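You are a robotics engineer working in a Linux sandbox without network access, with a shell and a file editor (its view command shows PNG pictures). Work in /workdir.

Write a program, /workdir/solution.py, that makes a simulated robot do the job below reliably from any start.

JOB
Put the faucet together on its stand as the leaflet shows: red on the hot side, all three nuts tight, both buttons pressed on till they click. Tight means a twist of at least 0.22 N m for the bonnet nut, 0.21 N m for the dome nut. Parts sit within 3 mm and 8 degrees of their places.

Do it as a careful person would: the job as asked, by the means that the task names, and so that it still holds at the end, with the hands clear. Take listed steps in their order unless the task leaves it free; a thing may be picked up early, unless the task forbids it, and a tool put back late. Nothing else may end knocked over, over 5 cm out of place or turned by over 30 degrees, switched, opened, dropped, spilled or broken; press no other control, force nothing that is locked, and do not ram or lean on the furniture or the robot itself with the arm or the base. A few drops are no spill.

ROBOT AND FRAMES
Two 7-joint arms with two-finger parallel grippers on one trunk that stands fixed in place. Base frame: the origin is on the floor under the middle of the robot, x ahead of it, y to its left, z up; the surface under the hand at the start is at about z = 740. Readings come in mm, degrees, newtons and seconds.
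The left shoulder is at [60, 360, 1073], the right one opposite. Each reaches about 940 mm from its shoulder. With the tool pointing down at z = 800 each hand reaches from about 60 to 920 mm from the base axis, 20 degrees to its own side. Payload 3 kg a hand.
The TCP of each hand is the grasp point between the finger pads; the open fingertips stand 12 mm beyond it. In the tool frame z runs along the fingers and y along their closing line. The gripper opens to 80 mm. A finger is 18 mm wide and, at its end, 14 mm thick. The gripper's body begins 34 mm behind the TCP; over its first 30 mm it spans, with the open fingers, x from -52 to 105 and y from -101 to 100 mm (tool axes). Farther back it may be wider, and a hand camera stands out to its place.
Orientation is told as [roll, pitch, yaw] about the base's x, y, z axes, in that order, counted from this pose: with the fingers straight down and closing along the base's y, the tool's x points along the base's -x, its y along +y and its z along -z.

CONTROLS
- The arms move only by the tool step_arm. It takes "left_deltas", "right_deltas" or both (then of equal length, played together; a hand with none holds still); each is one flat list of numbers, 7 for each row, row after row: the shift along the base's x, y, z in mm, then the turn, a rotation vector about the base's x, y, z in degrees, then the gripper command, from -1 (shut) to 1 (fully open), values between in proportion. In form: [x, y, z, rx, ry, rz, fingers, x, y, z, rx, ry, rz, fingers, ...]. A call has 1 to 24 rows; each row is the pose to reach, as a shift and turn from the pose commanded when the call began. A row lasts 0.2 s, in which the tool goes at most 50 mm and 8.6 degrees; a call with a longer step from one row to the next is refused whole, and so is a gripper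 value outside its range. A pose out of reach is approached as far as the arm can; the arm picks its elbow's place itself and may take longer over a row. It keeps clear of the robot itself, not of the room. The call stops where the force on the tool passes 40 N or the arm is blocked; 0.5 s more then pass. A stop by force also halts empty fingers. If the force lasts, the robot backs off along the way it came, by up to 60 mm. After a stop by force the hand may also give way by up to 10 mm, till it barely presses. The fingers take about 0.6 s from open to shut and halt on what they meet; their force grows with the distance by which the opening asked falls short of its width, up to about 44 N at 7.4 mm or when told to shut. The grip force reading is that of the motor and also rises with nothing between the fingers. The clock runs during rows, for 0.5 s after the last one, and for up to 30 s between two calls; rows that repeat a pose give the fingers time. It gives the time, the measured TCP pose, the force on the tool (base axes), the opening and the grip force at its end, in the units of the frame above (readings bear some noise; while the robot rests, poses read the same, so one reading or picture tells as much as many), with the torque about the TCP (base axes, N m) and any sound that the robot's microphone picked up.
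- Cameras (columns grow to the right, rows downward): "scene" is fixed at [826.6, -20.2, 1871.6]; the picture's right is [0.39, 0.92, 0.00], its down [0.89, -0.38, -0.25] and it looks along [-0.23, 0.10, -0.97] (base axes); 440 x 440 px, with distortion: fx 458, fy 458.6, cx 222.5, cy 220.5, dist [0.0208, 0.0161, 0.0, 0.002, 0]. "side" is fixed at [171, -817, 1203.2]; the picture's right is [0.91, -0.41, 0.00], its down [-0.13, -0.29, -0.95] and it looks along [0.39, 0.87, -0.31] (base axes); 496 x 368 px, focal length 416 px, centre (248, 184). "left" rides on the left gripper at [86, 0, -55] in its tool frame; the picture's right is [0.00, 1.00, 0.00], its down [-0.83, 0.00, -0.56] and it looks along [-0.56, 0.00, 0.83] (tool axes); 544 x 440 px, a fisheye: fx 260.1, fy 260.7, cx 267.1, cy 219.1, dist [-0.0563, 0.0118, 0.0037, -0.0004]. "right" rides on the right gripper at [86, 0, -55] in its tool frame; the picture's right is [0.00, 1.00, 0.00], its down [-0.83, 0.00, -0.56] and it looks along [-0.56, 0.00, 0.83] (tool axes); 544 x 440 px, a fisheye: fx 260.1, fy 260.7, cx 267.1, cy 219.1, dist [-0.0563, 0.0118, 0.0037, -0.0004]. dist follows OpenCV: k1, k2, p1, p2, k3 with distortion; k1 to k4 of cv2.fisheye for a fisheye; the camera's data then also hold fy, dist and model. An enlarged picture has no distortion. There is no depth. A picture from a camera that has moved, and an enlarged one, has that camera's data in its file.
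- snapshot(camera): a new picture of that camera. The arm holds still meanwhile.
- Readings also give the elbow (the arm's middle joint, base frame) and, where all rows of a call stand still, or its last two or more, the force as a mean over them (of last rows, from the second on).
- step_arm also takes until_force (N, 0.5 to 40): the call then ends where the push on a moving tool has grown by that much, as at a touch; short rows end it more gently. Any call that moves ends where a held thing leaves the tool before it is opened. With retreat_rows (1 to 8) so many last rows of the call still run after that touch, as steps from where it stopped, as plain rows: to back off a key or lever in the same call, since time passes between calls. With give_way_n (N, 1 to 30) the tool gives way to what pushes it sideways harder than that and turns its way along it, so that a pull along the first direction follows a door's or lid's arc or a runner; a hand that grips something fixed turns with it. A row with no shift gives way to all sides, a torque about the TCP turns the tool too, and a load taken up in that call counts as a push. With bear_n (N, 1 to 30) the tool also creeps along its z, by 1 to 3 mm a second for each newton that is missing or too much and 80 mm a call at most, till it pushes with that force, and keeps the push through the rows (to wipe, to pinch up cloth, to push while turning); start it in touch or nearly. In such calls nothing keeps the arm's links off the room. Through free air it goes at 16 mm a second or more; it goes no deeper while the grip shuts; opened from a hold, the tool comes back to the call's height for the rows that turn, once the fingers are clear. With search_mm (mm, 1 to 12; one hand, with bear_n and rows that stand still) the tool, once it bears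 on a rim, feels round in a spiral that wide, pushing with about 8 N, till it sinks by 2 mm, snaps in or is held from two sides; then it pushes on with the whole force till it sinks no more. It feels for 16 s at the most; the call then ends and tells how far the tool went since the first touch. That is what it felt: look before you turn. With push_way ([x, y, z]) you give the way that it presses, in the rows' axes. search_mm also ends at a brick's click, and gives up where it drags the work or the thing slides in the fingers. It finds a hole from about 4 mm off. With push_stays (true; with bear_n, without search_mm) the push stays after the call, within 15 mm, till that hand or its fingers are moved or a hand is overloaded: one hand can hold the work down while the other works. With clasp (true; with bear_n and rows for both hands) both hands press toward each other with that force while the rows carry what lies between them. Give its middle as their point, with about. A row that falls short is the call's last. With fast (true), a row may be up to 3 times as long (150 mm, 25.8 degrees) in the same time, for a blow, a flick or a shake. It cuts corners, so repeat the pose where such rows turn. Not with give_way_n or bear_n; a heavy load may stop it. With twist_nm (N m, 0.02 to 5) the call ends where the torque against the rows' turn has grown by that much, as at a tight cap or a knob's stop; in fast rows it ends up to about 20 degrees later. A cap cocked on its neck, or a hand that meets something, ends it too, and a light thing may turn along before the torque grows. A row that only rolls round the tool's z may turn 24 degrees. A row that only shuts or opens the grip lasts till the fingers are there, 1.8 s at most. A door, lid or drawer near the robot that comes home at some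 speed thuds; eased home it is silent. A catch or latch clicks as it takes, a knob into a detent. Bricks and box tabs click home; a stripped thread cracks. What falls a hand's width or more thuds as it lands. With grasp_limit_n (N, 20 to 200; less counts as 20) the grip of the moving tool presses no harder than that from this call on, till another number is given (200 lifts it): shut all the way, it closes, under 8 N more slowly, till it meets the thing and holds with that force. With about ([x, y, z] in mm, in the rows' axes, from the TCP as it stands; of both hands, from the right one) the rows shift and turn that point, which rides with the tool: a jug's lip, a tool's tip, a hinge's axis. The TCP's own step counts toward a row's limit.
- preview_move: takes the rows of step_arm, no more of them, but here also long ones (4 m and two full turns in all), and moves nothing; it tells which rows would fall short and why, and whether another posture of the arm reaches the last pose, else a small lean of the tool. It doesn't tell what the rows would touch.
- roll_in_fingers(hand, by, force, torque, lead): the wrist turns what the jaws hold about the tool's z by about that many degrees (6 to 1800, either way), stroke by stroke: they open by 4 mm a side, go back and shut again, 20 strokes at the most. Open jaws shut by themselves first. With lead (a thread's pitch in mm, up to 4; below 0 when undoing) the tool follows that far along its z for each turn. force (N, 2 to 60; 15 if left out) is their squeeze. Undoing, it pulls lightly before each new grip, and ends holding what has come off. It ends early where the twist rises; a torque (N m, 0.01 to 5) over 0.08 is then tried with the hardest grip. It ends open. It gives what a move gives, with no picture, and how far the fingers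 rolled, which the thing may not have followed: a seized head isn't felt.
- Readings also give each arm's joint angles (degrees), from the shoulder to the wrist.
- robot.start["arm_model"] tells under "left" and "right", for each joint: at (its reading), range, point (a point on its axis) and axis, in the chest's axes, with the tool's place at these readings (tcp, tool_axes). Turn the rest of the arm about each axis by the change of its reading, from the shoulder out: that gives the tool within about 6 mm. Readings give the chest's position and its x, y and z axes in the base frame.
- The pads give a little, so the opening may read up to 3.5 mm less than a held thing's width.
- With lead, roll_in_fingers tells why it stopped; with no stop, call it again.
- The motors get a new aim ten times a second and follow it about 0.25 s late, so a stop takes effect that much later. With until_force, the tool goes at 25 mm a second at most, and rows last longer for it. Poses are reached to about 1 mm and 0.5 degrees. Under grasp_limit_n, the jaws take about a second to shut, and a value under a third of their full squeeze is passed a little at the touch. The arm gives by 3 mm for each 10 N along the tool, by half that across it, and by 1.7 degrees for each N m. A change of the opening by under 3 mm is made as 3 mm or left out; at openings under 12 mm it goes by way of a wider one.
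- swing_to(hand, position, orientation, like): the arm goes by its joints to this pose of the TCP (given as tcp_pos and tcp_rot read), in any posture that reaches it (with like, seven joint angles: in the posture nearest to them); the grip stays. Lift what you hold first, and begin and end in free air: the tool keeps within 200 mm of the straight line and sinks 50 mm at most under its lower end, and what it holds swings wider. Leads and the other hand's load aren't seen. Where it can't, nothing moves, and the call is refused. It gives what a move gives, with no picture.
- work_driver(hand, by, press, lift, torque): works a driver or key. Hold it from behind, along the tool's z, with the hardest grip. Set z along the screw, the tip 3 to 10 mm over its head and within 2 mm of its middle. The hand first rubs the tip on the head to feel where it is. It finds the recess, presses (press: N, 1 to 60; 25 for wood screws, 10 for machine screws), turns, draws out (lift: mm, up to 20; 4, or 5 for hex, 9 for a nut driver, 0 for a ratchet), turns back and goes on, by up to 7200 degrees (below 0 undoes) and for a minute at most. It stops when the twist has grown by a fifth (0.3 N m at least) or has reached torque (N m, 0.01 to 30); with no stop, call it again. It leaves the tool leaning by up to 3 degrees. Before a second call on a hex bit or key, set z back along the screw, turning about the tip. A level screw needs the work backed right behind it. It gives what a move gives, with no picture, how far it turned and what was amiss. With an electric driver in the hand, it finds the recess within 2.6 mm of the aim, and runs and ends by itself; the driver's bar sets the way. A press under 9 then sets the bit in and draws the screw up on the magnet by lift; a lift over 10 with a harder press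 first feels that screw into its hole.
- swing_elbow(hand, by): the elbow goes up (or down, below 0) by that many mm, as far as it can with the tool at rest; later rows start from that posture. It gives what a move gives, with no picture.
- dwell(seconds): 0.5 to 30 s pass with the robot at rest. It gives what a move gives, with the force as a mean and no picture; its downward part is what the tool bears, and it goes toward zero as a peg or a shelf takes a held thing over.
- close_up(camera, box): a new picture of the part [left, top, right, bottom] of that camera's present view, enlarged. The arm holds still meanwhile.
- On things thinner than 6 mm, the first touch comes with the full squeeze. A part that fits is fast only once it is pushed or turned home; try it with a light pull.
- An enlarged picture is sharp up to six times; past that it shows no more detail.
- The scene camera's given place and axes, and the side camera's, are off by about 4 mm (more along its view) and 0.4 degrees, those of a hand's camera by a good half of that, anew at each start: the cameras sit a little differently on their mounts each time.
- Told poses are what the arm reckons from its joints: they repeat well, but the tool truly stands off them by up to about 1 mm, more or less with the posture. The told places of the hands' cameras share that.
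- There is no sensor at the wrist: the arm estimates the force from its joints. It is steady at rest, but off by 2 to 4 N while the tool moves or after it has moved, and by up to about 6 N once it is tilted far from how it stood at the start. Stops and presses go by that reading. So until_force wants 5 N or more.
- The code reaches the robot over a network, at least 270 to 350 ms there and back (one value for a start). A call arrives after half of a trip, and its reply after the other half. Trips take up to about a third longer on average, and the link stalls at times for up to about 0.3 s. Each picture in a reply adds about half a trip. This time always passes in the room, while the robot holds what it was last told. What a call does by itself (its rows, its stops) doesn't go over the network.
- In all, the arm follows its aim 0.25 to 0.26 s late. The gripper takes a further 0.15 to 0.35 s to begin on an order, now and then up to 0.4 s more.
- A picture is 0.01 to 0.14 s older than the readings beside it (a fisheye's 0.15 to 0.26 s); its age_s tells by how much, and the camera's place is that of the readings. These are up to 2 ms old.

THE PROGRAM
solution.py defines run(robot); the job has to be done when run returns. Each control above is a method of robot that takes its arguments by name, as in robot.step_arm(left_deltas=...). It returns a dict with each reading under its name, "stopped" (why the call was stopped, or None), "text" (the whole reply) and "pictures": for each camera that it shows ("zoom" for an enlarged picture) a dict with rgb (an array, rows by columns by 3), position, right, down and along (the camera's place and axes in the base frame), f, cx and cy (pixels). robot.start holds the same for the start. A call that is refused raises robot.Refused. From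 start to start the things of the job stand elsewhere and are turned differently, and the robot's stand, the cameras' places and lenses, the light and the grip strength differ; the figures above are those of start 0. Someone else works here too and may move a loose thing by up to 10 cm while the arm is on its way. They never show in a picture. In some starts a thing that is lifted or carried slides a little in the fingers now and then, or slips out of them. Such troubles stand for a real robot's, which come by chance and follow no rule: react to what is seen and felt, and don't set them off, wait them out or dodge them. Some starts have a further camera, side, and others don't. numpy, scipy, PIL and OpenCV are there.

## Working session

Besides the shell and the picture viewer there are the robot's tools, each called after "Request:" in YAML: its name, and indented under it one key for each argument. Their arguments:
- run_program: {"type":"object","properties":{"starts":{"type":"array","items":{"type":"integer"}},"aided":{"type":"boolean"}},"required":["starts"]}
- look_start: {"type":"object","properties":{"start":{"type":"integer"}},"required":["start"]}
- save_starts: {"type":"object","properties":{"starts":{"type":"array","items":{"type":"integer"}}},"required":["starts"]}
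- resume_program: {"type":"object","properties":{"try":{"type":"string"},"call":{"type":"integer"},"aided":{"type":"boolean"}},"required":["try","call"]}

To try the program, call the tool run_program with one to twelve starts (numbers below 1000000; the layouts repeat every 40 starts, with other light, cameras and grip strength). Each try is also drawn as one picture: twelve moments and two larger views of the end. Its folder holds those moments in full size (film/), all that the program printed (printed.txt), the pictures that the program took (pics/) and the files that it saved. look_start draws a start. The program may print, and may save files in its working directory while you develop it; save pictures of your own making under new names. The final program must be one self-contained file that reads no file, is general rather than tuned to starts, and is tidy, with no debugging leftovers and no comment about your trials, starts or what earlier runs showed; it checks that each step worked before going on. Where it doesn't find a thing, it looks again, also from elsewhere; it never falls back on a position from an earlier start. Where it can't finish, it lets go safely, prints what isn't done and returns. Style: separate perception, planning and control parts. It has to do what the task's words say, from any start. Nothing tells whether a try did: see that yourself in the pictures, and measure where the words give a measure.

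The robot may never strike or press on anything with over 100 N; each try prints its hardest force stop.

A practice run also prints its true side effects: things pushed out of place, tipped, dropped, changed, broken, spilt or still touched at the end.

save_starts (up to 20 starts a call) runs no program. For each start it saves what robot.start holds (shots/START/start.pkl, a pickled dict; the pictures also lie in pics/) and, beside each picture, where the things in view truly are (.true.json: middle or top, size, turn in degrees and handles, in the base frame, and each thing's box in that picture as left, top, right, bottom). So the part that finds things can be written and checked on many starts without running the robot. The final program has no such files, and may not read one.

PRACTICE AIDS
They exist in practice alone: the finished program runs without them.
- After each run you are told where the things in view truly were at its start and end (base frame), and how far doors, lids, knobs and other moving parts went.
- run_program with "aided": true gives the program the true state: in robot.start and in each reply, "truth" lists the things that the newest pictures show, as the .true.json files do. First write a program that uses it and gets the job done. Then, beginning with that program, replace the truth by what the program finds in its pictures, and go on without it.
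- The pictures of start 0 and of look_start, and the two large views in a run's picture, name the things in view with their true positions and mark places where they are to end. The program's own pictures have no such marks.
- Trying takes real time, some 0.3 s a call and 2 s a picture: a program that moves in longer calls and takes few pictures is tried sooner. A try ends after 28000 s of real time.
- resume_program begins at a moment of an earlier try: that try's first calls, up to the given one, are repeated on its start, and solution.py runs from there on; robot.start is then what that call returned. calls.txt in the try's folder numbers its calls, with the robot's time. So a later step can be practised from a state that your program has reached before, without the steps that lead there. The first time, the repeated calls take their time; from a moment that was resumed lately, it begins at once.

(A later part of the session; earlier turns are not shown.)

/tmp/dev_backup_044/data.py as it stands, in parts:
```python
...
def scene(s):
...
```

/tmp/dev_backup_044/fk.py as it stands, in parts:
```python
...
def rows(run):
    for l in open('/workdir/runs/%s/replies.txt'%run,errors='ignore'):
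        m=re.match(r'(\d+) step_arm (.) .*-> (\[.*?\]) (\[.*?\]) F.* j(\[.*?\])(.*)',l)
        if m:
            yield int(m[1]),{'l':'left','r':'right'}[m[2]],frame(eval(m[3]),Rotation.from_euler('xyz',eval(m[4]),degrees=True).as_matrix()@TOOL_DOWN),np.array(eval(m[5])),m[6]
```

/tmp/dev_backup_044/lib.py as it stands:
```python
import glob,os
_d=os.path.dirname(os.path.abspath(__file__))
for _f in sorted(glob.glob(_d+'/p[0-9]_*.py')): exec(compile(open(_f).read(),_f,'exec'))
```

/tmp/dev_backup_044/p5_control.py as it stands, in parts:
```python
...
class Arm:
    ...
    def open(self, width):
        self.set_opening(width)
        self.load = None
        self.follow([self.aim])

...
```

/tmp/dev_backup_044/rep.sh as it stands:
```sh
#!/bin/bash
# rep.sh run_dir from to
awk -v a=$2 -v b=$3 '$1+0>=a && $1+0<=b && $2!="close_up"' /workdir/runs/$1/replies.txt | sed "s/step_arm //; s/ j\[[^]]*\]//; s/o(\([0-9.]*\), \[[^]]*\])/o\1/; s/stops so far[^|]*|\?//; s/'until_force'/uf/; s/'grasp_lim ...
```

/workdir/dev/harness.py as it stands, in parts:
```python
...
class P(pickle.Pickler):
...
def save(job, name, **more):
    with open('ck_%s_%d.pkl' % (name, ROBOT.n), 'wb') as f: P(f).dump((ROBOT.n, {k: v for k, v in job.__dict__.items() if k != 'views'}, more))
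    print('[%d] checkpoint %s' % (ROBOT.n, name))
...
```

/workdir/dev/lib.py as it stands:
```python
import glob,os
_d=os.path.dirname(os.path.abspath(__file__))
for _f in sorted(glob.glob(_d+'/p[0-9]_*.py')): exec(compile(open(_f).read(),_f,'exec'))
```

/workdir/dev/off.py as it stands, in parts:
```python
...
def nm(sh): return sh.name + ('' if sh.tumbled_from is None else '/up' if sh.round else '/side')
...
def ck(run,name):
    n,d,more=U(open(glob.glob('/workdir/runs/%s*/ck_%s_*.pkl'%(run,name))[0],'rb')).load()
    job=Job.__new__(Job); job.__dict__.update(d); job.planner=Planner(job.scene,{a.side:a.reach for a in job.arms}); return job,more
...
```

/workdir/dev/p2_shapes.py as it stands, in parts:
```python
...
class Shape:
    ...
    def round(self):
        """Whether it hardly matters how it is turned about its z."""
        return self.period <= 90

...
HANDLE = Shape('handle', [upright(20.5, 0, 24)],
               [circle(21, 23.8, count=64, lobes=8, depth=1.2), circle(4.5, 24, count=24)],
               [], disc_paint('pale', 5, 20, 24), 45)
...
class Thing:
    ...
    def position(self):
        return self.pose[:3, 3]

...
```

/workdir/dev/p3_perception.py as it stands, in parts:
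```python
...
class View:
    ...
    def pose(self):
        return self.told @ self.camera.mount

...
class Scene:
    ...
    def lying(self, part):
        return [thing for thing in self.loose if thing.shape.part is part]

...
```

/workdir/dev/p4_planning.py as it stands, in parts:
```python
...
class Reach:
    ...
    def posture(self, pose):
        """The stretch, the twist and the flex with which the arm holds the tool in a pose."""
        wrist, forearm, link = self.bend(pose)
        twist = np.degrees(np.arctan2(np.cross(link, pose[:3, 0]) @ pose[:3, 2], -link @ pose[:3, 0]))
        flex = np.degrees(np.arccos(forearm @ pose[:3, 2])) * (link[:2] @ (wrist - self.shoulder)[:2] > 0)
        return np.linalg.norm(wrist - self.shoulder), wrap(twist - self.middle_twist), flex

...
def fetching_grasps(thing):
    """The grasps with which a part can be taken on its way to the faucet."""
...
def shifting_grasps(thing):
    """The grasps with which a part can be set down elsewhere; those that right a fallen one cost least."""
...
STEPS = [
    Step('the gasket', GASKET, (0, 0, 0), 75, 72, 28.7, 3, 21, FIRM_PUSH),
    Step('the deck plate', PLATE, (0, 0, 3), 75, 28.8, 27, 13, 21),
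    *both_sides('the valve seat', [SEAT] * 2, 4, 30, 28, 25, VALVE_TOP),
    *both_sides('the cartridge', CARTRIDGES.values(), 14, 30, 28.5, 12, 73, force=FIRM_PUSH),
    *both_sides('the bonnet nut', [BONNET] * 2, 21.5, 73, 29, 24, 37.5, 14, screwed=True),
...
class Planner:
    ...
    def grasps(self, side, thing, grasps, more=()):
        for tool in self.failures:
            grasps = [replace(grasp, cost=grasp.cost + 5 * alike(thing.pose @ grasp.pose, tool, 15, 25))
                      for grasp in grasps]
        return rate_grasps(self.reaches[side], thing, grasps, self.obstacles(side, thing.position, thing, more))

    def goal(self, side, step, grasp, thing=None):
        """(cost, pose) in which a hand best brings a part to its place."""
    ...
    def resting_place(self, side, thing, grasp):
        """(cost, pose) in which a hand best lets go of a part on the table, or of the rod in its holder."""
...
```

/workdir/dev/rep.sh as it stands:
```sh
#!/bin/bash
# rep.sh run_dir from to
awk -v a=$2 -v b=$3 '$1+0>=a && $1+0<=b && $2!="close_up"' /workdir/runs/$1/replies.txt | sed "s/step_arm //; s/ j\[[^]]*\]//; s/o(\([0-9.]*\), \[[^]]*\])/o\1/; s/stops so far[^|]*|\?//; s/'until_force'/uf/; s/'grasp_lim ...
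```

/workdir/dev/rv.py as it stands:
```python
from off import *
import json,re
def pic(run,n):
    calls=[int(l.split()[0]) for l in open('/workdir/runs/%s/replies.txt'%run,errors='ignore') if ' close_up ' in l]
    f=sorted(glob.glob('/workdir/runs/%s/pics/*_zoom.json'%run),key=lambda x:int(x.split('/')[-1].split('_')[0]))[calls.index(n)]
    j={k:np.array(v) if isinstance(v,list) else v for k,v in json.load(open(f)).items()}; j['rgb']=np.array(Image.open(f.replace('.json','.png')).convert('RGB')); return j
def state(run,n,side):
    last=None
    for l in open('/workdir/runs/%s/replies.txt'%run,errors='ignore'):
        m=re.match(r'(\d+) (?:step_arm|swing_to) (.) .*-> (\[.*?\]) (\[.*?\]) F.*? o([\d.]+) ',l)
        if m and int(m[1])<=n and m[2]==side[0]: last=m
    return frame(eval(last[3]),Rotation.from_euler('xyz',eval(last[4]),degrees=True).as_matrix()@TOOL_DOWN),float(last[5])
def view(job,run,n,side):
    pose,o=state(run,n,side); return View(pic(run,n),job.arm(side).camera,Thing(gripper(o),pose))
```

```bash
cd /workdir/dev; echo "== 14"; grep -av "^ *$" ../runs/046_start14/printed.txt | awk '/checkpoint step13/{f=1} f' | cut -c1-200 | head -30; echo "== 17";  grep -av "^ *$" ../runs/046_start17/printed.txt | awk '/checkpoint step8/{f=1} f' | cut -c1-200 | head -50
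```

```text
== 14
[1078] checkpoint step13
Trouble: no hand can take the handle.
[1078] TROUBLE stops so far: 1, the hardest at 40 N
Trouble: no hand can take the handle.
[1081] TROUBLE stops so far: 1, the hardest at 40 N
Trouble: no hand can take the handle.
[1083] TROUBLE stops so far: 1, the hardest at 40 N
Trouble: no hand can take the handle.
[1085] TROUBLE stops so far: 1, the hardest at 40 N
Trouble: no hand can take the handle.
[1087] TROUBLE stops so far: 1, the hardest at 40 N
Trouble: no hand can take the handle.
[1089] TROUBLE stops so far: 1, the hardest at 40 N
Trouble: no hand can take the handle.
[1091] TROUBLE stops so far: 1, the hardest at 40 N
Trouble: no hand can take the handle.
[1093] TROUBLE stops so far: 1, the hardest at 40 N
Trouble: no hand can take the handle.
[1095] TROUBLE stops so far: 1, the hardest at 40 N
Trouble: no hand can take the handle.
[1097] TROUBLE stops so far: 1, the hardest at 40 N
Trouble: no hand can take the handle.
[1099] TROUBLE stops so far: 1, the hardest at 40 N
Trouble: no hand can take the handle.
[1101] TROUBLE stops so far: 1, the hardest at 40 N
Giving up: 12 tries were not enough.
UNDONE ['the handle on the cold side', 'the button on the hot side'] clock 1944.4
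== 17
[660] checkpoint step8
[660] shut in
[660] pick spout@[ 370.5 -111.6  749.9] y-161.2 t84.4 s0.46 left yaw -153 lean 6 cost 7.44
Trouble: the spout has moved.
[665] TROUBLE 2.78 times; it has an f, cx and cy of its own
[668] shut in spout@[ 365.9 -114.5  747.6] y-160.8 t93.0 s0.46
[668] pick spout@[ 365.9 -114.5  747.6] y-160.8 t93.0 s0.46 left yaw -160 lean 6 cost 4.47
Trouble: the spout has moved.
[673] TROUBLE 0.67 times; it has an f, cx and cy of its own
[676] shut in
[676] pick spout@[ 366.6 -113.   755.2] y-162.4 t92.4 s0.46 left yaw -154 lean 4 cost 7.43
[684]   gripped 19.00 25.9
[685]   in hand spout@[ 360.4 -115.8  753.7] y-162.1 t94.0 s0.68 shift [-5.73 -0.56  1.72] turn 0.93 err [-7.6 -4.9 -2.2] tilt 90
[687]   in hand spout@[ 364.5 -114.3  785.7] y-162.2 t93.9 s0.61 shift [ 4.53  0.7  -2.06] turn 0.74 err [-3.5 -3.5 -0.7] tilt 90
   [688] heard: thud | stopped in row 6 (left hand): the held thing left the tool; the co
Trouble: the left arm was stopped: stopped in row 6 (left hand): the held thing left the tool; the commanded pose is now the measured one.
[688] TROUBLE heard: thud | stopped in row 6 (left hand): the held thing left the tool; the commanded pose is now the measured one
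[707] survey; missing [] 3
[707] shut in spout@[ 385.8 -127.2  753.9] y-142.9 t94.5 s0.53
[707] pick spout@[ 385.8 -127.2  753.9] y-142.9 t94.5 s0.53 right yaw 61 lean 5 cost 1.88
[715]   gripped 19.00 26.0
[716]   in hand spout@[ 382.8 -128.2  754.6] y-141.7 t87.7 s0.79 shift [ 0.43 -0.3   0.33] turn 0.84 err [-0.4 -3.6 -1.1] tilt 90
[718]   in hand spout@[ 383.8 -127.7  784. ] y-140.9 t87.3 s0.74 shift [-1.22 -0.08  0.25] turn 1.04 err [-0.2 -2.9 -2. ] tilt 90
[718] set down at [498.68 -60.31 755.83]
[720]   in hand spout@[497.6 -61.  816.7] y-61.2 t91.0 s0.83 shift [ 0.25  1.02 -0.25] turn 3.20 err [ 1.8 -0.8  0.9] tilt 93
[722]     drive [-0.2   0.47  3.13] [1.  0.5 2.7]
[724] pick spout@[498.7 -60.3 755.8] y-60.0 t90.0 s0.00 left yaw -52 lean 3 cost 7.62
[734]   gripped 19.00 25.6
[735]   in hand spout@[503.3 -61.7 751.2] y-60.7 t91.5 s0.62 shift [-1.67  0.52 -0.85] turn 1.89 err [ 5.3 -3.  -1.2] tilt 90
[737]   in hand spout@[503.5 -62.6 780. ] y-60.9 t91.3 s0.61 shift [-0.93 -0.72  0.87] turn 0.38 err [ 6.6 -3.7 -2. ] tilt 90
[739]   in hand spout@[546.6   7.2 981.2] y-29.8 t45.2 s0.61 shift [ 2.64  1.92 -1.6 ] turn 0.66 err [ 4.9  1.  -2.3] tilt 44
[742]   offered spout@[544.1  12.6 981.4] y-24.4 t44.6 s0.55 [-4.94  2.4  -2.82]
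[744]   offered spout@[543.4  12.7 980.9] y-24.0 t43.5 s0.58 [-5.43  1.59 -2.19]
[749]   gripped 30.00 26.6
[750]   in hand spout@[544.3  12.3 980.3] y-23.6 t43.3 s0.52 shift [1.08 0.32 0.27] turn 0.48 err [ 3.7  1.6 -3.2] tilt 44
[752]   off [-20.67 -24.21  43.76] [ 9.09 -3.3  -4.99]
Trouble: the right arm fell short of a pose.
[752] TROUBLE right hand out of reach, approached as far as the arm can: row 6 (row 6: joint 1 at its end (1 is at the shoulder); short by 11.0 mm and 4.0 degrees)
[754]   off [  1.9  -1.3 -54.8] [0.01 0.1  0.  ]
Trouble: the right arm fell short of a pose.
[754] TROUBLE right hand out of reach, approached as far as the arm can: row 2 (row 2: joint 1 at its end (1 is at the shoulder); short by 22.0 mm and 0.0 degrees)
[756]   off [  0.9  -2.  -44.9] [-0.01 -0.1  -0.5 ]
Trouble: the right arm fell short of a pose.
[756] TROUBLE right hand out of reach, approached as far as the arm can: row 1 (row 1: joint 1 at its end (1 is at the shoulder); short by 18.0 mm and 0.0 degrees)
[758]   off [  1.8  -1.  -33.3] [-0.01 -0.1  -0.  ]
Trouble: the right arm fell short of a pose.
[758] TROUBLE right hand out of reach, approached as far as the arm can: row 1 (row 1: joint 1 at its end (1 is at the shoulder); short by 34.0 mm and 0.0 degrees)
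[760]   off [  0.9  -1.9 -21.9] [ 0.   0.  -0.6]
Trouble: the right arm fell short of a pose.
[760] TROUBLE right hand out of reach, approached as far as the arm can: row 1 (row 1: joint 1 at its end (1 is at the shoulder); short by 22.0 mm and 0.0 degrees)
```

```bash
cd /workdir/dev; cat > joints.sh <<'EOF'
#!/bin/bash
# joints.sh run from to side
awk -v a=$2 -v b=$3 -v s=$4 '$1+0>=a && $1+0<=b && $2!="close_up" && $3==s' /workdir/runs/$1/replies.txt | sed -E "s/^([0-9]+) (\w+) (.) rows([0-9]+).*-> (\[[^]]*\]) (\[[^]]*\]) F.* j(\[[^]]*\])(.*)/\1 \4 \5 \6 \7\8/; s/, /,/g; s/stops so far[^|]*//; s/\.[0-9]//g" | cut -c1-${5:-130} | awk 'NR%'${6:-1}'==0'
EOF
chmod +x joints.sh; ./joints.sh 046_start17 700 756 r 170; echo; grep -av "^ *$" ../runs/046_start10/printed.txt | awk '/checkpoint step8/{f=1} f' | cut -c1-220 | head -44
```

```text
700 5 [519,-361,1059] [0,12,0] [17,-8,-16,127,-2,73,2] 
702 6 [759,-360,1059] [-0,0,0] [12,29,-15,80,8,72,-4] 
704 7 [740,-69,1060] [0,0,0] [30,38,-10,65,6,77,20] 
706 5 [520,-68,1060] [0,12,0] [37,6,-6,111,7,74,27] 
708 8 [397,-59,912] [-3,3,61] [42,0,1,145,-7,38,-14] 
711 4 [395,-60,791] [0,5,61] [43,19,-1,143,-4,23,-16] 
713 1 [393,-59,790] [4,4,62] [38,20,3,142,3,25,-24] 
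714 9 [394,-60,758] [4,4,62] [38,25,3,140,2,21,-24] 
715 1 [394,-60,758] [4,4,62] [38,25,3,141,2,21,-24] 
717 2 [395,-60,788] [4,4,62] [38,20,4,142,2,24,-24] 
719 17 [433,-38,820] [0,3,143] [38,18,2,138,-11,24,-93] 
721 3 [434,-39,765] [2,5,144] [42,27,-2,135,-17,20,-88] 
722 7 [434,-38,758] [2,5,144] [42,28,-2,135,-17,19,-87] stopped in row 7 (right hand): the force on the tool changed by as much as was asked; the commanded pose now lies 
723 1 [434,-38,758] [2,5,144] [42,28,-2,135,-17,19,-87] 
724 3 [434,-38,818] [3,5,144] [40,19,1,137,-15,27,-90] 
725 20 [385,-469,1044] [-0,-0,15] [-5,-37,-13,157,-10,59,-26] 
726 2 [379,-520,1060] [0,-0,0] [-11,-35,-15,153,-10,61,-19] 
740 20 [508,-102,1072] [-42,-12,151] [79,-23,-52,144,37,24,-153] 
741 1 [514,-81,1073] [-45,-7,157] [87,-22,-57,142,41,22,-162] 
743 2 [529,-39,1035] [-45,-8,162] [113,-12,-82,135,56,28,-176] 
745 5 [531,-13,1011] [-44,-7,162] [136,-15,-100,133,54,22,-176] 
746 1 [531,-13,1011] [-43,-6,162] [136,-15,-100,133,53,22,-175] 
749 1 [531,-13,1011] [-43,-6,162] [136,-15,-100,133,53,21,-175] 
752 8 [603,74,963] [-9,-6,175] [164,-71,-97,87,-61,78,-109] right hand out of reach,approached as far as the arm can: row 6 (row 6: joint 1 at its end (1 is at the should
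754 3 [605,73,1005] [-9,-6,175] [164,-71,-92,84,-62,83,-108] right hand out of reach,approached as far as the arm can: row 2 (row 2: joint 1 at its end (1 is at the shoul
756 2 [606,71,1015] [-9,-6,175] [164,-69,-93,84,-60,83,-109] right hand out of reach,approached as far as the arm can: row 1 (row 1: joint 1 at its end (1 is at the shoul

[697] checkpoint step8
[697] shut in
[697] pick spout@[897.1 182.5 753. ] y7.6 t88.6 s0.51 left yaw 16 lean 2 cost 12.83
Trouble: the fingers missed the spout.
[706] TROUBLE 
[709]   off [-2.2  0.3 32. ] [-0.05 -0.01  0.28]
Trouble: the left arm fell short of a pose.
[709] TROUBLE 
[728] survey; missing [] 3
[728] shut in spout@[892.7 182.6 756.2] y11.0 t92.2 s0.52
[728] pick spout@[892.7 182.6 756.2] y11.0 t92.2 s0.52 left yaw -161 lean 21 cost 5.42
[738]   gripped 18.90 23.5
[739]   in hand spout@[885.6 180.9 734.6] y11.5 t89.7 s0.65 shift [-13.68  -2.25  17.83] turn 6.76 err [ -7.    0.5 -15.3] tilt 90
[741]   in hand spout@[890.  181.6 773.8] y11.6 t89.8 s0.76 shift [ 7.12  0.8  -8.42] turn 3.35 err [-2.7  2.3 -7.5] tilt 90
[741] set down at [ 450.31 -151.32  755.83]
[742]   off [236.91 200.95 103.39] [ -0.9    2.13 -10.43]
Trouble: the left arm fell short of a pose.
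[742] TROUBLE left hand out of reach, approached as far as the arm can: row 10 (row 10: joint 1 at its end (1 is at the shoulder); short by 17.0 mm and 1.0 degrees)
[744]   off [  0.2   1.1 -75.9] [0. 0. 0.]
Trouble: the left arm fell short of a pose.
[744] TROUBLE left hand out of reach, approached as far as the arm can: row 2 (row 2: joint 1 at its end (1 is at the shoulder); short by 32.0 mm and 0.0 degrees)
[746]   off [  0.6   1.2 -56.5] [-0.05  0.09  0.4 ]
Trouble: the left arm fell short of a pose.
[746] TROUBLE left hand out of reach, approached as far as the arm can: row 1 (row 1: joint 1 at its end (1 is at the shoulder); short by 19.0 mm and 0.0 degrees)
[748]   off [  1.7   1.8 -37.5] [-0.47  0.09  0.06]
Trouble: the left arm fell short of a pose.
[748] TROUBLE left hand out of reach, approached as far as the arm can: row 1 (row 1: joint 1 at its end (1 is at the shoulder); short by 9.0 mm and 0.0 degrees)
[750]   off [  1.1   1.2 -24.1] [-0.08 -0.04  0.47]
Trouble: the left arm fell short of a pose.
[750] TROUBLE left hand out of reach, approached as far as the arm can: row 1 (row 1: joint 1 at its end (1 is at the shoulder); short by 24.0 mm and 0.0 degrees)
[753]   unwound [163.8 -60.7 -93.3  86.7 -80.7  90.4 -82.3] [163.8 -60.7 -93.3  86.7 -80.7  90.4 -82.3]
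[754]   in hand spout@[ 705.3   49.3 1057.8] y19.9 t90.0 s0.91 shift [  5.83   0.66 -10.88] turn 5.28 err [-1.   1.5  0.4] tilt 90
[754] set down at [ 450.31 -151.32  755.83]
[755]   off [240.54 209.32 238.57] [  1.21  -2.41 -10.11]
Trouble: the left arm fell short of a pose.
[755] TROUBLE left hand out of reach, approached as far as the arm can: row 1 (row 1: joint 1 at its end (1 is at the shoulder); short by 46.0 mm and 1.0 degrees)
[758]   unwound [163.8 -60.6 -93.3  86.6 -80.7  90.5 -82.3] [  23.6   24.4   16.3   90.5  -28.7   59.7 -100.6]
[759]   in hand spout@[ 706.3   48.8 1057.6] y19.4 t89.8 s0.91 shift [-0.26  0.68  0.64] turn 0.43 err [-0.4  2.2 -0.6] tilt 90
[759] set down at [ 450.31 -151.32  755.83]
[761]   in hand spout@[ 445.9 -154.7  807.9] y30.4 t89.5 s0.80 shift [-7.2  -0.57  5.43] turn 0.83 err [-4.9 -2.  -6.9] tilt 90
[764]     drive [-0.42 -0.04 -0.38] [ 1.4 -1.9  0.6]
[766] shut in
[766] pick spout@[ 450.3 -151.3  755.8] y30.0 t90.0 s0.00 left yaw 38 lean 3 cost 10.53
Trouble: the spout has moved.
```

```bash
cd /workdir/dev; export OMP_NUM_THREADS=1; cat > t35.py <<'EOF'
from off import *
job,_=ck('046_start14','step13'); P=job.planner; S=job.scene
print([(nm(t.shape),t.position.round()) for t in S.loose])
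h=S.lying(HANDLE)[0]
for side in P.reaches:
    g,b=P.grasps(side,h,fetching_grasps(h)); print(side,len(g),[nm(x.shape) for x in b][:5], g and P.goal(side,STEPS[13],g[0],h)[0])
    g,b=P.grasps(side,h,shifting_grasps(h)); print(side,len(g),[nm(x.shape) for x in b][:5], [P.resting_place(side,h,x)[0] for x in g[:3]])
    print([np.round(P.reaches[side].posture(h.pose@x.pose)) for x in fetching_grasps(h)[::4]])
EOF
python t35.py; grep -a "tight" ../runs/046_start1[0-8]/printed.txt | grep -av Trouble | sed 's/.*start//; s/printed.txt//' | cut -c1-150
```

```text
[('blue button', array([ 690., -132.,  740.])), ('red button', array([ 577., -318.,  740.])), ('lift rod', array([700., -62., 752.])), ('handle/side', array([891., 326., 760.]))]
left 0 [] []
left 0 ['leaflet', 'leaflet', 'leaflet', 'leaflet', 'leaflet'] []
[]
right 0 [] []
right 0 [] []
[]
10/:[477]   tight 1155.00 of 1056.00 [-0.05 -0.07  0.2   0.15  0.12 -0.14  0.22  0.21  0.01  0.35  0.17  0.03] -0.08 0.11
10/:[687]   tight 1462.50 of 1224.00 [ 0.3   0.01 -0.22  0.2   0.06 -0.19  0.19 -0.09 -0.15  0.31  0.11 -0.06] -0.06 0.13
10/:[1022]   tight 2212.50 of 2136.00 [-0.12 -0.05 -0.02  0.01 -0.1   0.22  0.21  0.09  0.1   0.21  0.05  0.03] -0.10 0.09
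11/:[530]   tight 1267.50 of 1128.00 [ 0.09  0.04  0.    0.23  0.12 -0.08  0.26  0.12 -0.09  0.28  0.14 -0.14] -0.05 0.13
11/:[653]   tight 1110.00 of 1200.00 [-0.15 -0.19 -0.13 -0.15 -0.13 -0.04  0.15 -0.04  0.13  0.26  0.22 -0.01] -0.17 0.08
11/:[920]   tight 2197.50 of 2136.00 [-0.14 -0.24 -0.21 -0.22 -0.01  0.08 -0.   -0.1   0.17  0.15  0.05 -0.07] -0.21 0.08
12/:[469]   tight 1110.00 of 1368.00 [-0.22 -0.22 -0.22 -0.24 -0.18 -0.06 -0.07  0.26  0.17  0.14 -0.07  0.34] -0.10 0.14
14/:[574]   tight 1095.00 of 1224.00 [-0.15 -0.16 -0.18 -0.01 -0.16 -0.07 -0.01  0.09  0.34  0.43  0.28  0.03] -0.14 0.08
14/:[672]   tight 1102.50 of 1391.99 [-0.19 -0.09 -0.16 -0.06 -0.01 -0.15  0.   -0.1   0.32  0.38  0.34 -0.1 ] -0.09 0.06
14/:[955]   tight 2190.00 of 2280.00 [-0.17 -0.12 -0.14 -0.2  -0.06  0.1   0.13 -0.02 -0.18  0.27  0.1  -0.05] -0.16 0.08
16/:[500]   tight 1095.00 of 1104.00 [0.07 0.09 0.15 0.03 0.06 0.07 0.1  0.21 0.32 0.52 0.39 0.13] -0.02 0.08
16/:[661]   tight 1125.00 of 1224.00 [-0.1  -0.07 -0.11 -0.02  0.03  0.02 -0.07  0.12  0.37  0.2  -0.17  0.28] -0.09 0.07
16/:[909]   tight 2257.50 of 2136.00 [0.33 0.11 0.09 0.07 0.25 0.06 0.04 0.05 0.24 0.34 0.19 0.15] -0.00 0.09
17/:[493]   tight 1117.50 of 1080.00 [-0.06 -0.03  0.05  0.01  0.2   0.17  0.27  0.19  0.11  0.39  0.23  0.14] -0.04 0.10
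17/:[649]   tight 1117.50 of 1079.99 [-0.06 -0.02 -0.12 -0.01  0.07  0.18  0.09  0.08  0.28  0.53  0.22  0.19] -0.04 0.07
18/:[455]   tight 1102.50 of 1176.00 [-0.22 -0.13 -0.13 -0.1  -0.2  -0.11 -0.09 -0.07  0.3   0.48  0.43  0.17] -0.13 0.06
18/:[593]   tight 1095.00 of 1128.00 [-0.08 -0.14 -0.1  -0.04 -0.13 -0.1  -0.11 -0.09  0.25  0.42  0.72  0.51] -0.09 0.06
18/:[817]   tight 2182.50 of 2232.00 [-0.1  -0.06  0.01 -0.02 -0.08 -0.05 -0.12 -0.    0.15  0.39  0.18  0.13] -0.12 0.07
```

```bash
cd /workdir/dev; ./joints.sh 046_start10 697 743 l 150; ./rep.sh 046_start10 703 707 160; echo; grep -av "^ *$" ../runs/046_start18/printed.txt | awk '/\[8[2-5][0-9]\]/' | cut -c1-200 | head -20;  ./joints.sh 046_start18 820 842 r 130
```

```text
699 14 [822,118,912] [-1,-0,15] [26,63,-18,45,18,73,28] 
702 4 [822,117,789] [1,-0,18] [22,84,-17,22,16,75,34] 
704 1 [822,116,789] [1,-0,18] [22,82,-17,26,16,74,34] 
705 9 [821,116,788] [1,-0,18] [23,83,-17,25,17,74,34] left hand out of reach,approached as far as the arm can: row 1 (row 1: the arm is stretched; sho
706 1 [822,116,789] [1,-0,18] [23,82,-17,27,17,73,34] 
707 1 [822,116,789] [1,-0,18] [23,82,-17,27,17,73,34] 
708 1 [819,116,820] [1,0,18] [27,73,-24,40,23,70,31] 
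709 7 [819,117,943] [1,-0,18] [26,66,-24,34,20,83,32] 
710 1 [819,117,942] [1,-0,18] [26,66,-24,34,20,83,32] 
712 9 [519,359,1060] [-0,11,-0] [36,-9,-35,127,-5,73,4] 
714 6 [760,359,1059] [0,0,0] [26,33,-35,79,19,74,-10] 
716 7 [740,71,1059] [0,0,-0] [41,41,-28,65,18,79,15] 
718 5 [519,69,1059] [-0,11,-0] [58,6,-29,111,9,74,26] 
720 11 [380,519,1060] [-0,0,-0] [26,-49,-47,150,-35,72,3] 
730 20 [804,135,921] [1,19,-152] [163,-59,-125,77,-69,62,-103] 
731 1 [825,114,913] [-1,20,-160] [164,-73,-111,67,-86,72,-110] 
734 4 [824,114,796] [1,21,-160] [164,-84,-113,66,-95,63,-107] 
736 1 [825,114,795] [0,18,-160] [164,-87,-108,63,-97,68,-110] 
737 9 [824,114,760] [0,18,-160] [164,-96,-100,61,-108,70,-111] 
738 1 [824,114,760] [0,18,-160] [164,-96,-100,61,-108,70,-111] 
740 2 [825,114,789] [0,18,-160] [164,-89,-106,63,-99,68,-110] 
742 20 [646,-35,929] [0,20,-152] [164,-82,-90,92,-102,94,-78] left hand out of reach,approached as far as the arm can: row 10 (row 10: joint 1 at its 
704 l rows1 [0.9,-0.4,0.2,-0.3,0.3,0.2,-0.2] {} -> [822.7,116.5,789.9] [1.5,-0.2,18.6] F[0.6,-0.6,1.2] o31.3 
705 l rows9 [0.7,-0.1,-32.6,0.1,0.1,-0.2,-0.2] {uf: 12} -> [821.7,116.7,788.2] [1.7,-0.1,18.6] F[1.6,0.1,-0.2] o31.3 left hand out of reach,approached as far as
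706 l rows1 [0,0,0,0,0,0,-1] {G} -> [822,116.7,789.2] [1.7,-0.1,18.6] F[0.5,-0.5,2.3] o0 
707 l rows1 [0,0,0,0,0,0,-0.9] {} -> [822,116.7,789.2] [1.7,-0.1,18.6] F[0.5,-0.5,2.2] o4 

[827]     drive [ 0.36 -0.15  4.4 ] [ 0.  -1.5 11.2]
[829]   pressed the dome nut right 0.40 clicks 0 
[829] checkpoint step10
[829] pick trim sleeve@[ 608.4 -296.3  740. ] y-0.0 t0.0 s0.63 right yaw 45 lean 0 cost 2.04
[838]   gripped 44.00 44.0
[839]   in hand trim sleeve@[ 608.4 -296.6  740.7] y0.0 t0.1 s0.82 shift [ 0.01 -0.38  0.01] turn 0.00 err [ 0.3 -0.6  0.7] tilt 0
[841]   off [-0.38 -6.07 20.75] [ 0.14  0.04 -0.56]
[841] TROUBLE right hand out of reach, approached as far as the arm can: row 11 (row 11: joint 1 at its end (1 is at the shoulder); short by 7.0 mm and 0.0 degrees)
[844]   off [   0.9   -1.2 -108.2] [-0.05 -0.09  0.1 ]
[844] TROUBLE right hand out of reach, approached as far as the arm can: row 1 (row 1: joint 1 at its end (1 is at the shoulder); short by 22.0 mm and 0.0 degrees)
[846]   off [  0.3  -1.5 -93. ] [ 0.   0.  -0.3]
[846] TROUBLE right hand out of reach, approached as far as the arm can: row 1 (row 1: joint 1 at its end (1 is at the shoulder); short by 21.0 mm and 0.0 degrees)
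[848]   off [  0.2  -0.7 -80.5] [ 0.03 -0.14  0.  ]
[848] TROUBLE right hand out of reach, approached as far as the arm can: row 1 (row 1: joint 1 at its end (1 is at the shoulder); short by 18.0 mm and 0.0 degrees)
[850]   off [  1.1  -1.3 -68.7] [ 0.09 -0.05 -0.4 ]
[850] TROUBLE right hand out of reach, approached as far as the arm can: row 1 (row 1: joint 1 at its end (1 is at the shoulder); short by 29.0 mm and 0.0 degrees)
[852]   off [  0.7  -1.6 -57.6] [0.05 0.09 0.  ]
[852] TROUBLE right hand out of reach, approached as far as the arm can: row 1 (row 1: joint 1 at its end (1 is at the shoulder); short by 23.0 mm and 0.0 degrees)
[854]   off [  1.3  -1.3 -47.2] [ 0.31 -0.07 -0.3 ]
[854] TROUBLE right hand out of reach, approached as far as the arm can: row 1 (row 1: joint 1 at its end (1 is at the shoulder); short by 19.0 mm and 0.0 degrees)
822 13 [627,-2,957] [0,-0,89] [162,-49,-115,94,-47,68,-31] 
823 4 [625,0,900] [0,-0,89] [164,-54,-118,95,-53,64,-29] 
824 7 [625,-0,889] [-0,0,89] [164,-55,-118,95,-54,64,-28] 
825 7 [626,-0,883] [-0,0,89] [164,-56,-118,95,-55,64,-28] 
826 2 [626,-0,883] [-0,0,89] [164,-56,-118,95,-55,64,-28] 
827 1 [626,-0,883] [-0,0,89] [164,-56,-118,95,-55,64,-28] 
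828 1 [626,-0,883] [-0,0,89] [164,-56,-118,95,-55,64,-28] 
829 2 [625,-0,910] [-0,0,89] [163,-54,-116,95,-54,66,-28] 
830 8 [608,-296,909] [0,-0,45] [119,-38,-110,124,-46,52,-7] 
833 4 [609,-295,787] [-0,0,45] [132,-49,-126,120,-61,44,1] 
835 1 [608,-296,788] [0,0,45] [131,-49,-126,121,-61,44,0] 
836 5 [608,-296,771] [0,0,45] [133,-50,-129,120,-62,42,1] 
838 1 [608,-296,771] [-0,0,45] [133,-50,-129,120,-62,42,1] 
840 2 [608,-296,801] [-0,0,45] [131,-47,-125,122,-59,44,-1] 
841 12 [625,44,928] [0,0,59] [164,-78,-93,86,-78,88,10] right hand out of reach,approached as far as the arm can: row 11 (row 11: 
```

```bash
cd /workdir/dev; export OMP_NUM_THREADS=1; cat > pics.py <<'EOF'
# pics.py run from to [max] : montage of the close-ups between two calls (overlays where there are)
from rv import *
import sys,os
run,a,b=sys.argv[1],int(sys.argv[2]),int(sys.argv[3]); m=int(sys.argv[4]) if len(sys.argv)>4 else 6
calls=[int(l.split()[0]) for l in open('/workdir/runs/%s/replies.txt'%run,errors='ignore') if ' close_up ' in l]
sel=[c for c in calls if a<=c<=b][-m:]; print(sel); k=3 if len(sel)<=6 else 4; s=440 if k==3 else 340
W=Image.new('RGB',(s*k,s*((len(sel)+k-1)//k)))
for i,n in enumerate(sel):
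    f='/workdir/runs/%s/v%03d.jpg'%(run,n)
    W.paste((Image.open(f) if os.path.exists(f) else Image.fromarray(pic(run,n)['rgb'])).resize((s,s)),(s*(i%k),s*(i//k)))
W.save(sys.argv[5] if len(sys.argv)>5 else '/tmp/a.jpg',quality=85)
EOF
python pics.py 046_start10 697 741 30 >/dev/null; python - <<'EOF'
from rv import *
import os
run='046_start10'
calls=[int(l.split()[0]) for l in open('/workdir/runs/%s/replies.txt'%run,errors='ignore') if ' close_up ' in l]
sel=[c for c in calls if 697<=c<=706][-2:]+[c for c in calls if 729<=c<=741][-4:]; print(sel); s=440
W=Image.new('RGB',(s*3,s*2))
for i,n in enumerate(sel):
    f='/workdir/runs/%s/v%03d.jpg'%(run,n)
    W.paste((Image.open(f) if os.path.exists(f) else Image.fromarray(pic(run,n)['rgb'])).resize((s,s)),(s*(i%3),s*(i//3)))
W.save('/tmp/a.jpg',quality=85)
EOF
```

```text
[701, 703, 733, 735, 739, 741]
```

View /tmp/a.jpg

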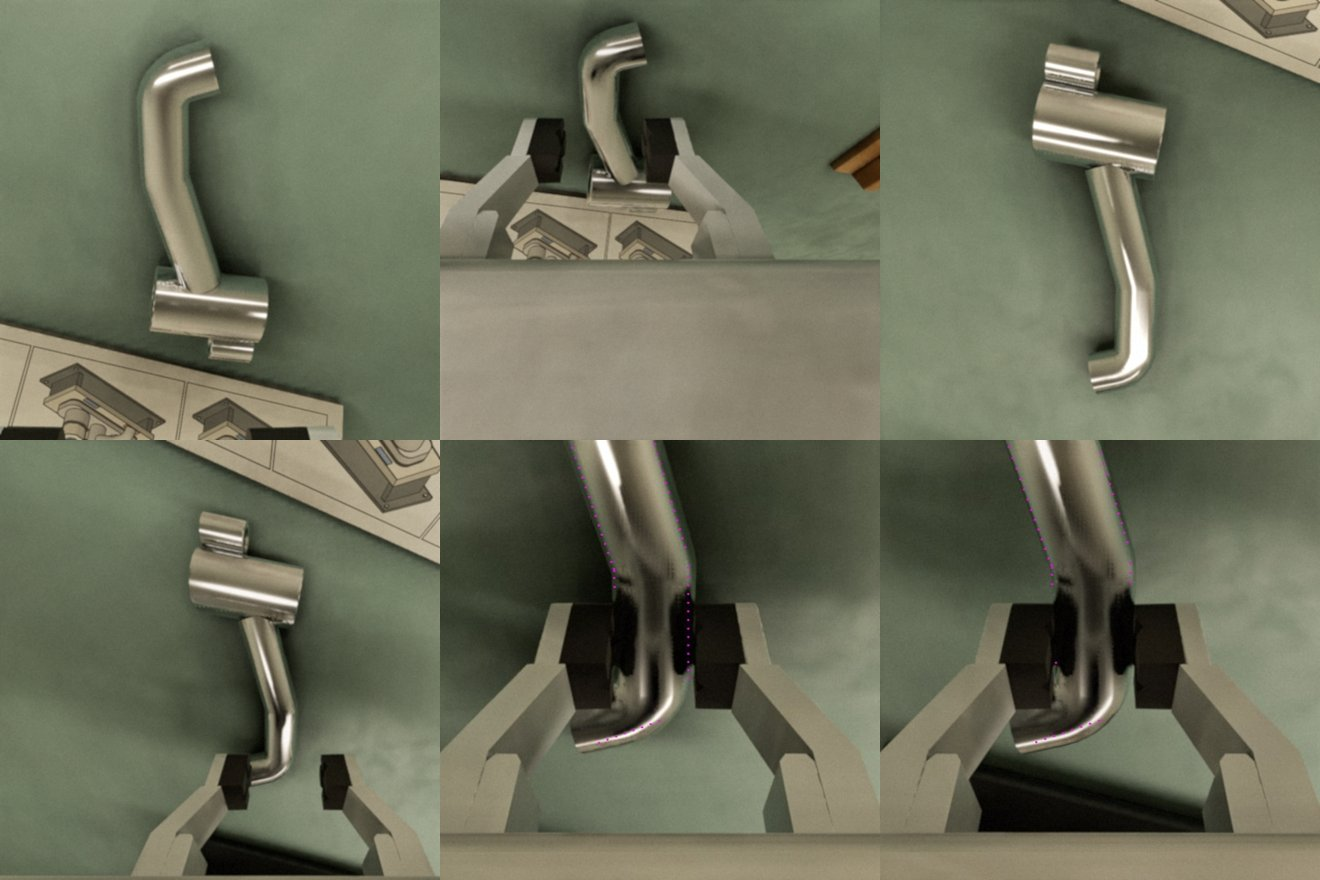

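```bash
cd /workdir/dev; grep -a "swing_to" ../runs/046_start1*/calls.txt | cut -c1-330 | head -8; grep -ah "unwound" ../runs/04[56]_*/printed.txt | cut -c1-150 | head -30; echo; grep -av "^ *$" ../runs/046_start14/printed.txt | awk '/checkpoint step2/{f=1} /checkpoint step6/{f=0} f' | grep -av "drive\|aligned\|sank" | cut -c1-190 | head -50
```

```text
../runs/046_start10/calls.txt:253 492.1 s swing_to
../runs/046_start10/calls.txt:757 1326.8 s swing_to
../runs/046_start11/calls.txt:279 526.9 s swing_to
../runs/046_start14/calls.txt:257 460.3 s swing_to
../runs/046_start15/calls.txt:221 450.8 s swing_to
../runs/046_start15/calls.txt:353 744.5 s swing_to
../runs/046_start15/calls.txt:363 768.0 s swing_to
../runs/046_start16/calls.txt:287 537.4 s swing_to
[276]   unwound [-103.   -33.2  116.8   94.    31.2   72.4  -59.2] [ 32.6  18.4  -7.2  95.6   2.6  66.  -42.1]
[382]   unwound [163.6 -68.6 -92.   62.5 -70.2  97.7  47.2] [ 12.1  37.8  16.2  66.6 -10.3  76.8  27.2]
[141]   unwound [-144.2   58.5  126.8  149.3  -43.9   79.    11.4] [  0.7 -37.  -25.4 152.2 -16.6  63.  -12. ]
[375]   unwound [-147.6   54.6  128.7  149.5  -40.6   76.2    8.6] [ -2.5 -35.9 -22.5 152.1 -14.7  62.7 -13.6]
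[575]   unwound [ 115.2   41.2 -144.5  151.7   24.3   65.7  -47.2] [-41.8 -34.7  14.6 152.7   9.   61.4 -34. ]
[191]   unwound [-145.8   56.9  127.7  149.3  -42.3   77.8   10. ] [ -0.8 -36.7 -24.3 152.1 -15.3  63.  -13.5]
[607]   unwound [-149.1   53.6  129.9  149.8  -39.7   75.2    7.4] [ -3.4 -36.3 -21.7 152.5 -14.4  62.3 -14.4]
[235]   unwound [-145.6   56.9  127.7  149.3  -42.4   77.9    9.8] [ -0.7 -36.6 -24.2 152.1 -15.6  63.1 -13.3]
[654]   unwound [  95.5   53.9 -129.7  149.8   40.1   75.6  -61.2] [-52.8 -36.9  24.3 152.2  16.4  63.2 -40.9]
[353]   unwound [-146.5   56.1  128.1  149.5  -41.8   77.2    9.2] [ -1.4 -36.5 -23.7 152.2 -15.1  62.8 -14. ]
[624]   unwound [-147.2   55.2  128.5  149.5  -41.1   76.5    8.8] [ -2.6 -36.1 -22.6 152.2 -14.6  62.8 -14.1]
[253]   unwound [-146.6   55.8  128.3  149.5  -41.7   76.8    9.3] [ -1.7 -36.4 -23.2 152.3 -15.3  62.5 -13.5]
[753]   unwound [163.8 -60.7 -93.3  86.7 -80.7  90.4 -82.3] [163.8 -60.7 -93.3  86.7 -80.7  90.4 -82.3]
[758]   unwound [163.8 -60.6 -93.3  86.6 -80.7  90.5 -82.3] [  23.6   24.4   16.3   90.5  -28.7   59.7 -100.6]
[279]   unwound [-146.    56.5  128.   149.5  -42.4   77.6    9.5] [ -1.1 -36.7 -23.6 152.3 -15.9  62.8 -13.6]
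[257]   unwound [ 114.6   40.8 -144.5  151.3   24.8   66.1  -47.4] [-42.3 -34.4  14.7 152.3   9.5  61.6 -34.5]
[221]   unwound [163.8 -69.3 -91.2  62.2 -71.3  98.4  47.3] [ 12.   38.2  16.5  65.8 -10.6  77.3  27.4]
[353]   unwound [163.7 -69.2 -91.2  62.3 -71.1  98.4  47.1] [ 12.1  38.   16.2  66.4 -10.2  76.8  27.3]
[363]   unwound [163.6 -68.9 -91.6  62.5 -70.6  98.1  47. ] [12.6 37.7 15.3 66.6 -9.7 76.9 26.9]
[287]   unwound [-147.5   55.4  128.8  149.7  -41.3   76.5    8.8] [ -2.  -36.7 -23.2 152.4 -15.   62.7 -13.9]
[722]   unwound [  97.    52.3 -130.4  149.8   38.6   74.5  -59.7] [-52.8 -36.7  24.8 152.1  16.1  63.  -40.2]
[268]   unwound [-147.    55.9  128.3  149.6  -41.7   76.7    9.2] [ -1.7 -36.5 -23.6 152.3 -15.2  62.6 -13.8]
[288]   unwound [-147.8   54.9  128.9  149.5  -40.6   76.3    8. ] [ -2.6 -36.3 -22.6 152.3 -14.6  62.5 -14.4]
[553]   unwound [ 111.    43.  -141.2  151.4   27.9   67.2  -50. ] [-42.1 -34.6  14.7 152.5   9.5  61.6 -34.4]
[763]   unwound [ 163.9  -68.2  -88.7   80.4  -59.8   88.1 -108.6] [  37.1   26.3   -2.5   84.    12.9   69.1 -144.1]
[112]   unwound [-135.    69.6  122.9  147.7  -51.8   89.    18.5] [  6.6 -38.9 -30.8 151.9 -20.9  64.5  -8.6]
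[863]   unwound [163.8 -63.9 -91.8  79.5 -63.9  91.8   6.3] [163.8 -63.9 -91.8  79.5 -63.9  91.8   6.3]
[338]   unwound [163.7 -69.1 -91.4  62.2 -70.7  98.3  47.1] [12.2 37.9 15.9 66.3 -9.7 77.  27. ]
[357]   unwound [163.9 -70.3 -89.6  62.  -72.7  99.2  47.9] [23.1 36.9 -0.7 66.5  0.5 76.3 23.2]

[161] checkpoint step2
[161] pick valve seat@[736.9 177.1 740. ] y-0.0 t0.0 s0.69 left yaw -135 lean 0 cost 4.36
[172]   gripped 16.70 43.8
[173]   in hand valve seat@[739.3 177.  740. ] y0.0 t0.0 s0.48 shift [ 0.07  1.15 -0.23] turn 0.00 err [ 0.2 -2.   0. ] tilt 0
[176]   in hand valve seat@[625.1 149.1 877.4] y74.6 t0.1 s0.54 shift [-0.14 -0.62  0.2 ] turn 0.00 err [ 1.1 -2.  -0.6] tilt 1
[194]   released at 26.54 clicks 0
[204]   pressed the valve seat on the hot side left 0.70 clicks 0 err [ 0.9 -1.  -0. ] tilt 0
[204] checkpoint step3
[204] pick valve seat@[820.4  99.4 740. ] y-0.0 t0.0 s0.64 left yaw -8 lean 20 cost 5.49
[212]   located valve seat@[821.1 101.4 739.3] y-0.0 t0.0 s0.50 0.12 err [-0.  -0.6 -0.7] tilt 0
Trouble: the valve seat is not where it was.
[212] TROUBLE 3.95 times; it has an f, cx and cy of its own
[232] survey; missing [] 3
[232] pick valve seat@[820.8  99.5 740. ] y-0.0 t0.0 s0.53 left yaw 180 lean 20 cost 5.12
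[243]   gripped 16.70 44.0
[244]   in hand valve seat@[820.6  99.5 739.8] y-0.0 t0.0 s0.36 shift [-0.12  1.01  0.06] turn 0.00 err [-0.5 -1.5 -0.2] tilt 0
[246]   in hand valve seat@[820.3  99.2 770. ] y-0.0 t0.0 s0.48 shift [-0.12 -0.07  0.21] turn 0.00 err [-0.8 -1.8  0. ] tilt 0
[246] set down at [490. -20. 740.]
[248]   in hand valve seat@[489.6 -20.2 798.9] y59.7 t0.2 s0.54 shift [-0.12 -0.21  0.46] turn 0.00 err [-0.4 -2.3 -1.1] tilt 0
[255] pick valve seat@[490. -20. 740.] y90.0 t0.0 s0.00 right yaw 75 lean 0 cost 3.94
[257]   unwound [ 114.6   40.8 -144.5  151.3   24.8   66.1  -47.4] [-42.3 -34.4  14.7 152.3   9.5  61.6 -34.5]
[262]   located valve seat@[488.9 -20.1 740.4] y90.0 t0.0 s0.43 0.00 ERR [50.9 80.8  0.4] tilt 0
Trouble: the valve seat is not where it was.
[262] TROUBLE 4.60 times; it has an f, cx and cy of its own
[283] survey; missing [] 3
[283] pick valve seat@[ 437.6 -103.5  740. ] y-0.0 t0.0 s0.57 left yaw -90 lean 0 cost 3.94
[293]   gripped 17.00 43.8
[294]   in hand valve seat@[ 440.1 -102.2  740.4] y-0.0 t0.3 s0.43 shift [ 0.02  0.91 -0.45] turn 0.00 err [ 1.  -1.2  0.4] tilt 0
[297]   in hand valve seat@[624.3  47.4 876.6] y29.7 t0.2 s0.49 shift [-0.14 -0.69  0.02] turn 0.00 err [ 0.2 -0.6  0.6] tilt 0
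[303]   released at 26.89 clicks 0
[313]   pressed the valve seat on the cold side right 1.10 clicks 0 err [-0.4 -1.  -2. ] tilt 14
[313] checkpoint step4
[313] shut in spout@[ 802.9 -207.7  756.1] y169.4 t90.8 s0.50
[313] pick spout@[ 802.9 -207.7  756.1] y169.4 t90.8 s0.50 right yaw -10 lean 9 cost 4.88
[321]   gripped 50.00 44.0
[322]   in hand spout@[ 804.6 -206.4  755.3] y170.0 t89.8 s0.86 shift [-0.09  0.14 -0.96] turn 0.64 err [-2.4 -2.6  0.2] tilt 90
[324]   in hand spout@[ 804.5 -206.   785.1] y170.1 t90.0 s0.84 shift [-0.25  0.4  -0.33] turn 0.27 err [-2.5 -2.1 -0.1] tilt 90
[324] set down at [ 462.31 -193.25  755.83]
[327]   in hand spout@[ 461.8 -192.5  815.8] y-30.5 t89.8 s0.81 shift [-0.16 -0.04  0.76] turn 0.57 err [2.1 0.8 0.5] tilt 90
[332] pick red cartridge@[487.1  85.1 740. ] y0.0 t0.0 s0.68 left yaw -75 lean 0 cost 1.62
[343]   gripped 8.20 43.9
[344]   in hand red cartridge@[490.1  87.8 740.9] y-0.0 t0.1 s0.83 shift [-0.05  1.08 -0.35] turn 0.00 err [ 0.9 -0.2  0.4] tilt 1
[347]   in hand red cartridge@[625.1 149.7 876.9] y14.8 t0.3 s0.81 shift [-0.01 -0.46  0.2 ] turn 0.00 err [ 0.8 -0.3  0.4] tilt 1
[362]   released at 14.10 clicks 0
[371]   pressed the cartridge on the hot side left 0.70 clicks 0 err [-1.1  0.   0.5] tilt 1
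[371] checkpoint step5
[371] pick blue cartridge@[604.6 478.3 740. ] y-0.0 t0.0 s0.62 left yaw -30 lean 0 cost 1.82
[380]   gripped 7.80 43.9
[381]   in hand blue cartridge@[606.2 480.3 740.4] y-0.0 t0.0 s0.88 shift [-0.06  0.84  0.07] turn 0.00 err [ 0.1  0.3 -0.1] tilt 0
   [383] heard: thud | stops so far: 1, the hardest at 40 N | stopped in row 7 (left hand
```

```bash
cd /workdir/dev; export OMP_NUM_THREADS=1; grep -av "^ *$" ../runs/046_start14/printed.txt | awk '/checkpoint step5/{f=1} /checkpoint step6/{f=0} f' | grep -av "drive\|aligned\|sank" | cut -c1-170 | tail -n +8 | head -30; cat > t35.py <<'EOF'
from rv import *
for k in (1,2,3,4,5,6,7):
    job,_=ck('046_start14','step%d'%k); print(k,[(nm(t.shape),t.position.round().tolist(),round(t.score,2)) for t in job.scene.lying(HANDLE)])
EOF
python t35.py; python pics.py 046_start14 384 402 8; sed -n 1,12p ../runs/046_start10/calls.txt | head -3; awk '$1>=752 && $1<=758' ../runs/046_start10/calls.txt
```

```text
[402] survey; missing [] 3
[402] pick blue cartridge/side@[606.2 388.8 749.9] y-29.2 t90.0 s0.54 left yaw 61 lean 24 cost 6.85
[406]   located blue cartridge/side@[606.5 388.5 749.9] y-29.3 t90.0 s0.75 0.75 err [-1.  -2.2 -0.1] tilt 90
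[408]   located blue cartridge/side@[606.2 388.4 750.3] y-29.3 t90.0 s0.73 0.73 err [-1.3 -2.3  0.3] tilt 90
[411]   located blue cartridge/side@[606.5 389.  749.9] y-29.4 t90.0 s0.75 0.80 err [-1.  -1.7 -0.1] tilt 90
[412]   gripped 6.50 43.9
[413]   in hand blue cartridge/side@[605.7 389.2 750.3] y-29.3 t90.0 s0.80 shift [-0.03  0.94 -0.46] turn 0.00 err [-1.8 -1.4  0.3] tilt 90
[415]   in hand blue cartridge/side@[606.9 391.5 779.3] y-29.2 t90.0 s0.93 shift [-2.16 -0.61  1.46] turn 0.00 err [-0.6 -0.2  0.3] tilt 90
[415] set down at [470.   19.9 740. ]
[418]   in hand blue cartridge/side@[468.1  18.8 800.4] y90.2 t0.0 s0.91 shift [-0.06  0.27 -1.57] turn 0.00 err [-1.9 -1.3 -0.1] tilt 0
[424] pick blue cartridge@[470.   19.9 740. ] y90.0 t0.0 s0.00 left yaw -90 lean 0 cost 1.79
[433]   gripped 7.80 43.6
[434]   in hand blue cartridge@[472.2  19.9 740.3] y90.0 t0.1 s0.88 shift [-0.01  0.56 -0.11] turn 0.00 err [ 0.2 -1.2 -0.2] tilt 0
[437]   in hand blue cartridge@[625.   47.4 878.9] y119.7 t0.3 s0.65 shift [-0.05  0.17 -1.39] turn 0.00 err [ 1.  -0.6  1.4] tilt 0
[451]   released at 15.00 clicks 0
[453]   off [ 2.8   0.1  -0.62] [-0.3  -0.29 -0.19]
[460]   pressed the cartridge on the cold side right 1.10 clicks 0 err [-1.4 -1.   0.5] tilt 1
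1 [('handle', [379.0, -29.0, 740.0], np.float64(0.78)), ('handle', [567.0, -158.0, 740.0], np.float64(0.64))]
2 [('handle', [379.0, -29.0, 740.0], np.float64(0.78)), ('handle', [567.0, -158.0, 740.0], np.float64(0.64))]
3 [('handle', [379.0, -29.0, 740.0], np.float64(0.78)), ('handle', [567.0, -158.0, 740.0], np.float64(0.64))]
4 [('handle', [379.0, -29.0, 740.0], np.float64(0.78)), ('handle', [567.0, -158.0, 740.0], np.float64(0.64))]
5 [('handle', [379.0, -29.0, 740.0], np.float64(0.78)), ('handle', [567.0, -158.0, 740.0], np.float64(0.64))]
6 [('handle', [379.0, -29.0, 740.0], np.float64(0.78)), ('handle', [567.0, -158.0, 740.0], np.float64(0.64))]
7 [('handle', [379.0, -29.0, 740.0], np.float64(0.78)), ('handle', [567.0, -158.0, 740.0], np.float64(0.64))]
[387, 389, 391, 393, 396, 398, 400, 402]
1 3.0 s step_arm
2 5.0 s step_arm
3 5.3 s close_up
752 1316.4 s step_arm
753 1317.2 s close_up
754 1318.6 s step_arm
755 1319.8 s step_arm
756 1320.9 s step_arm
757 1326.8 s swing_to
758 1327.2 s close_up
```

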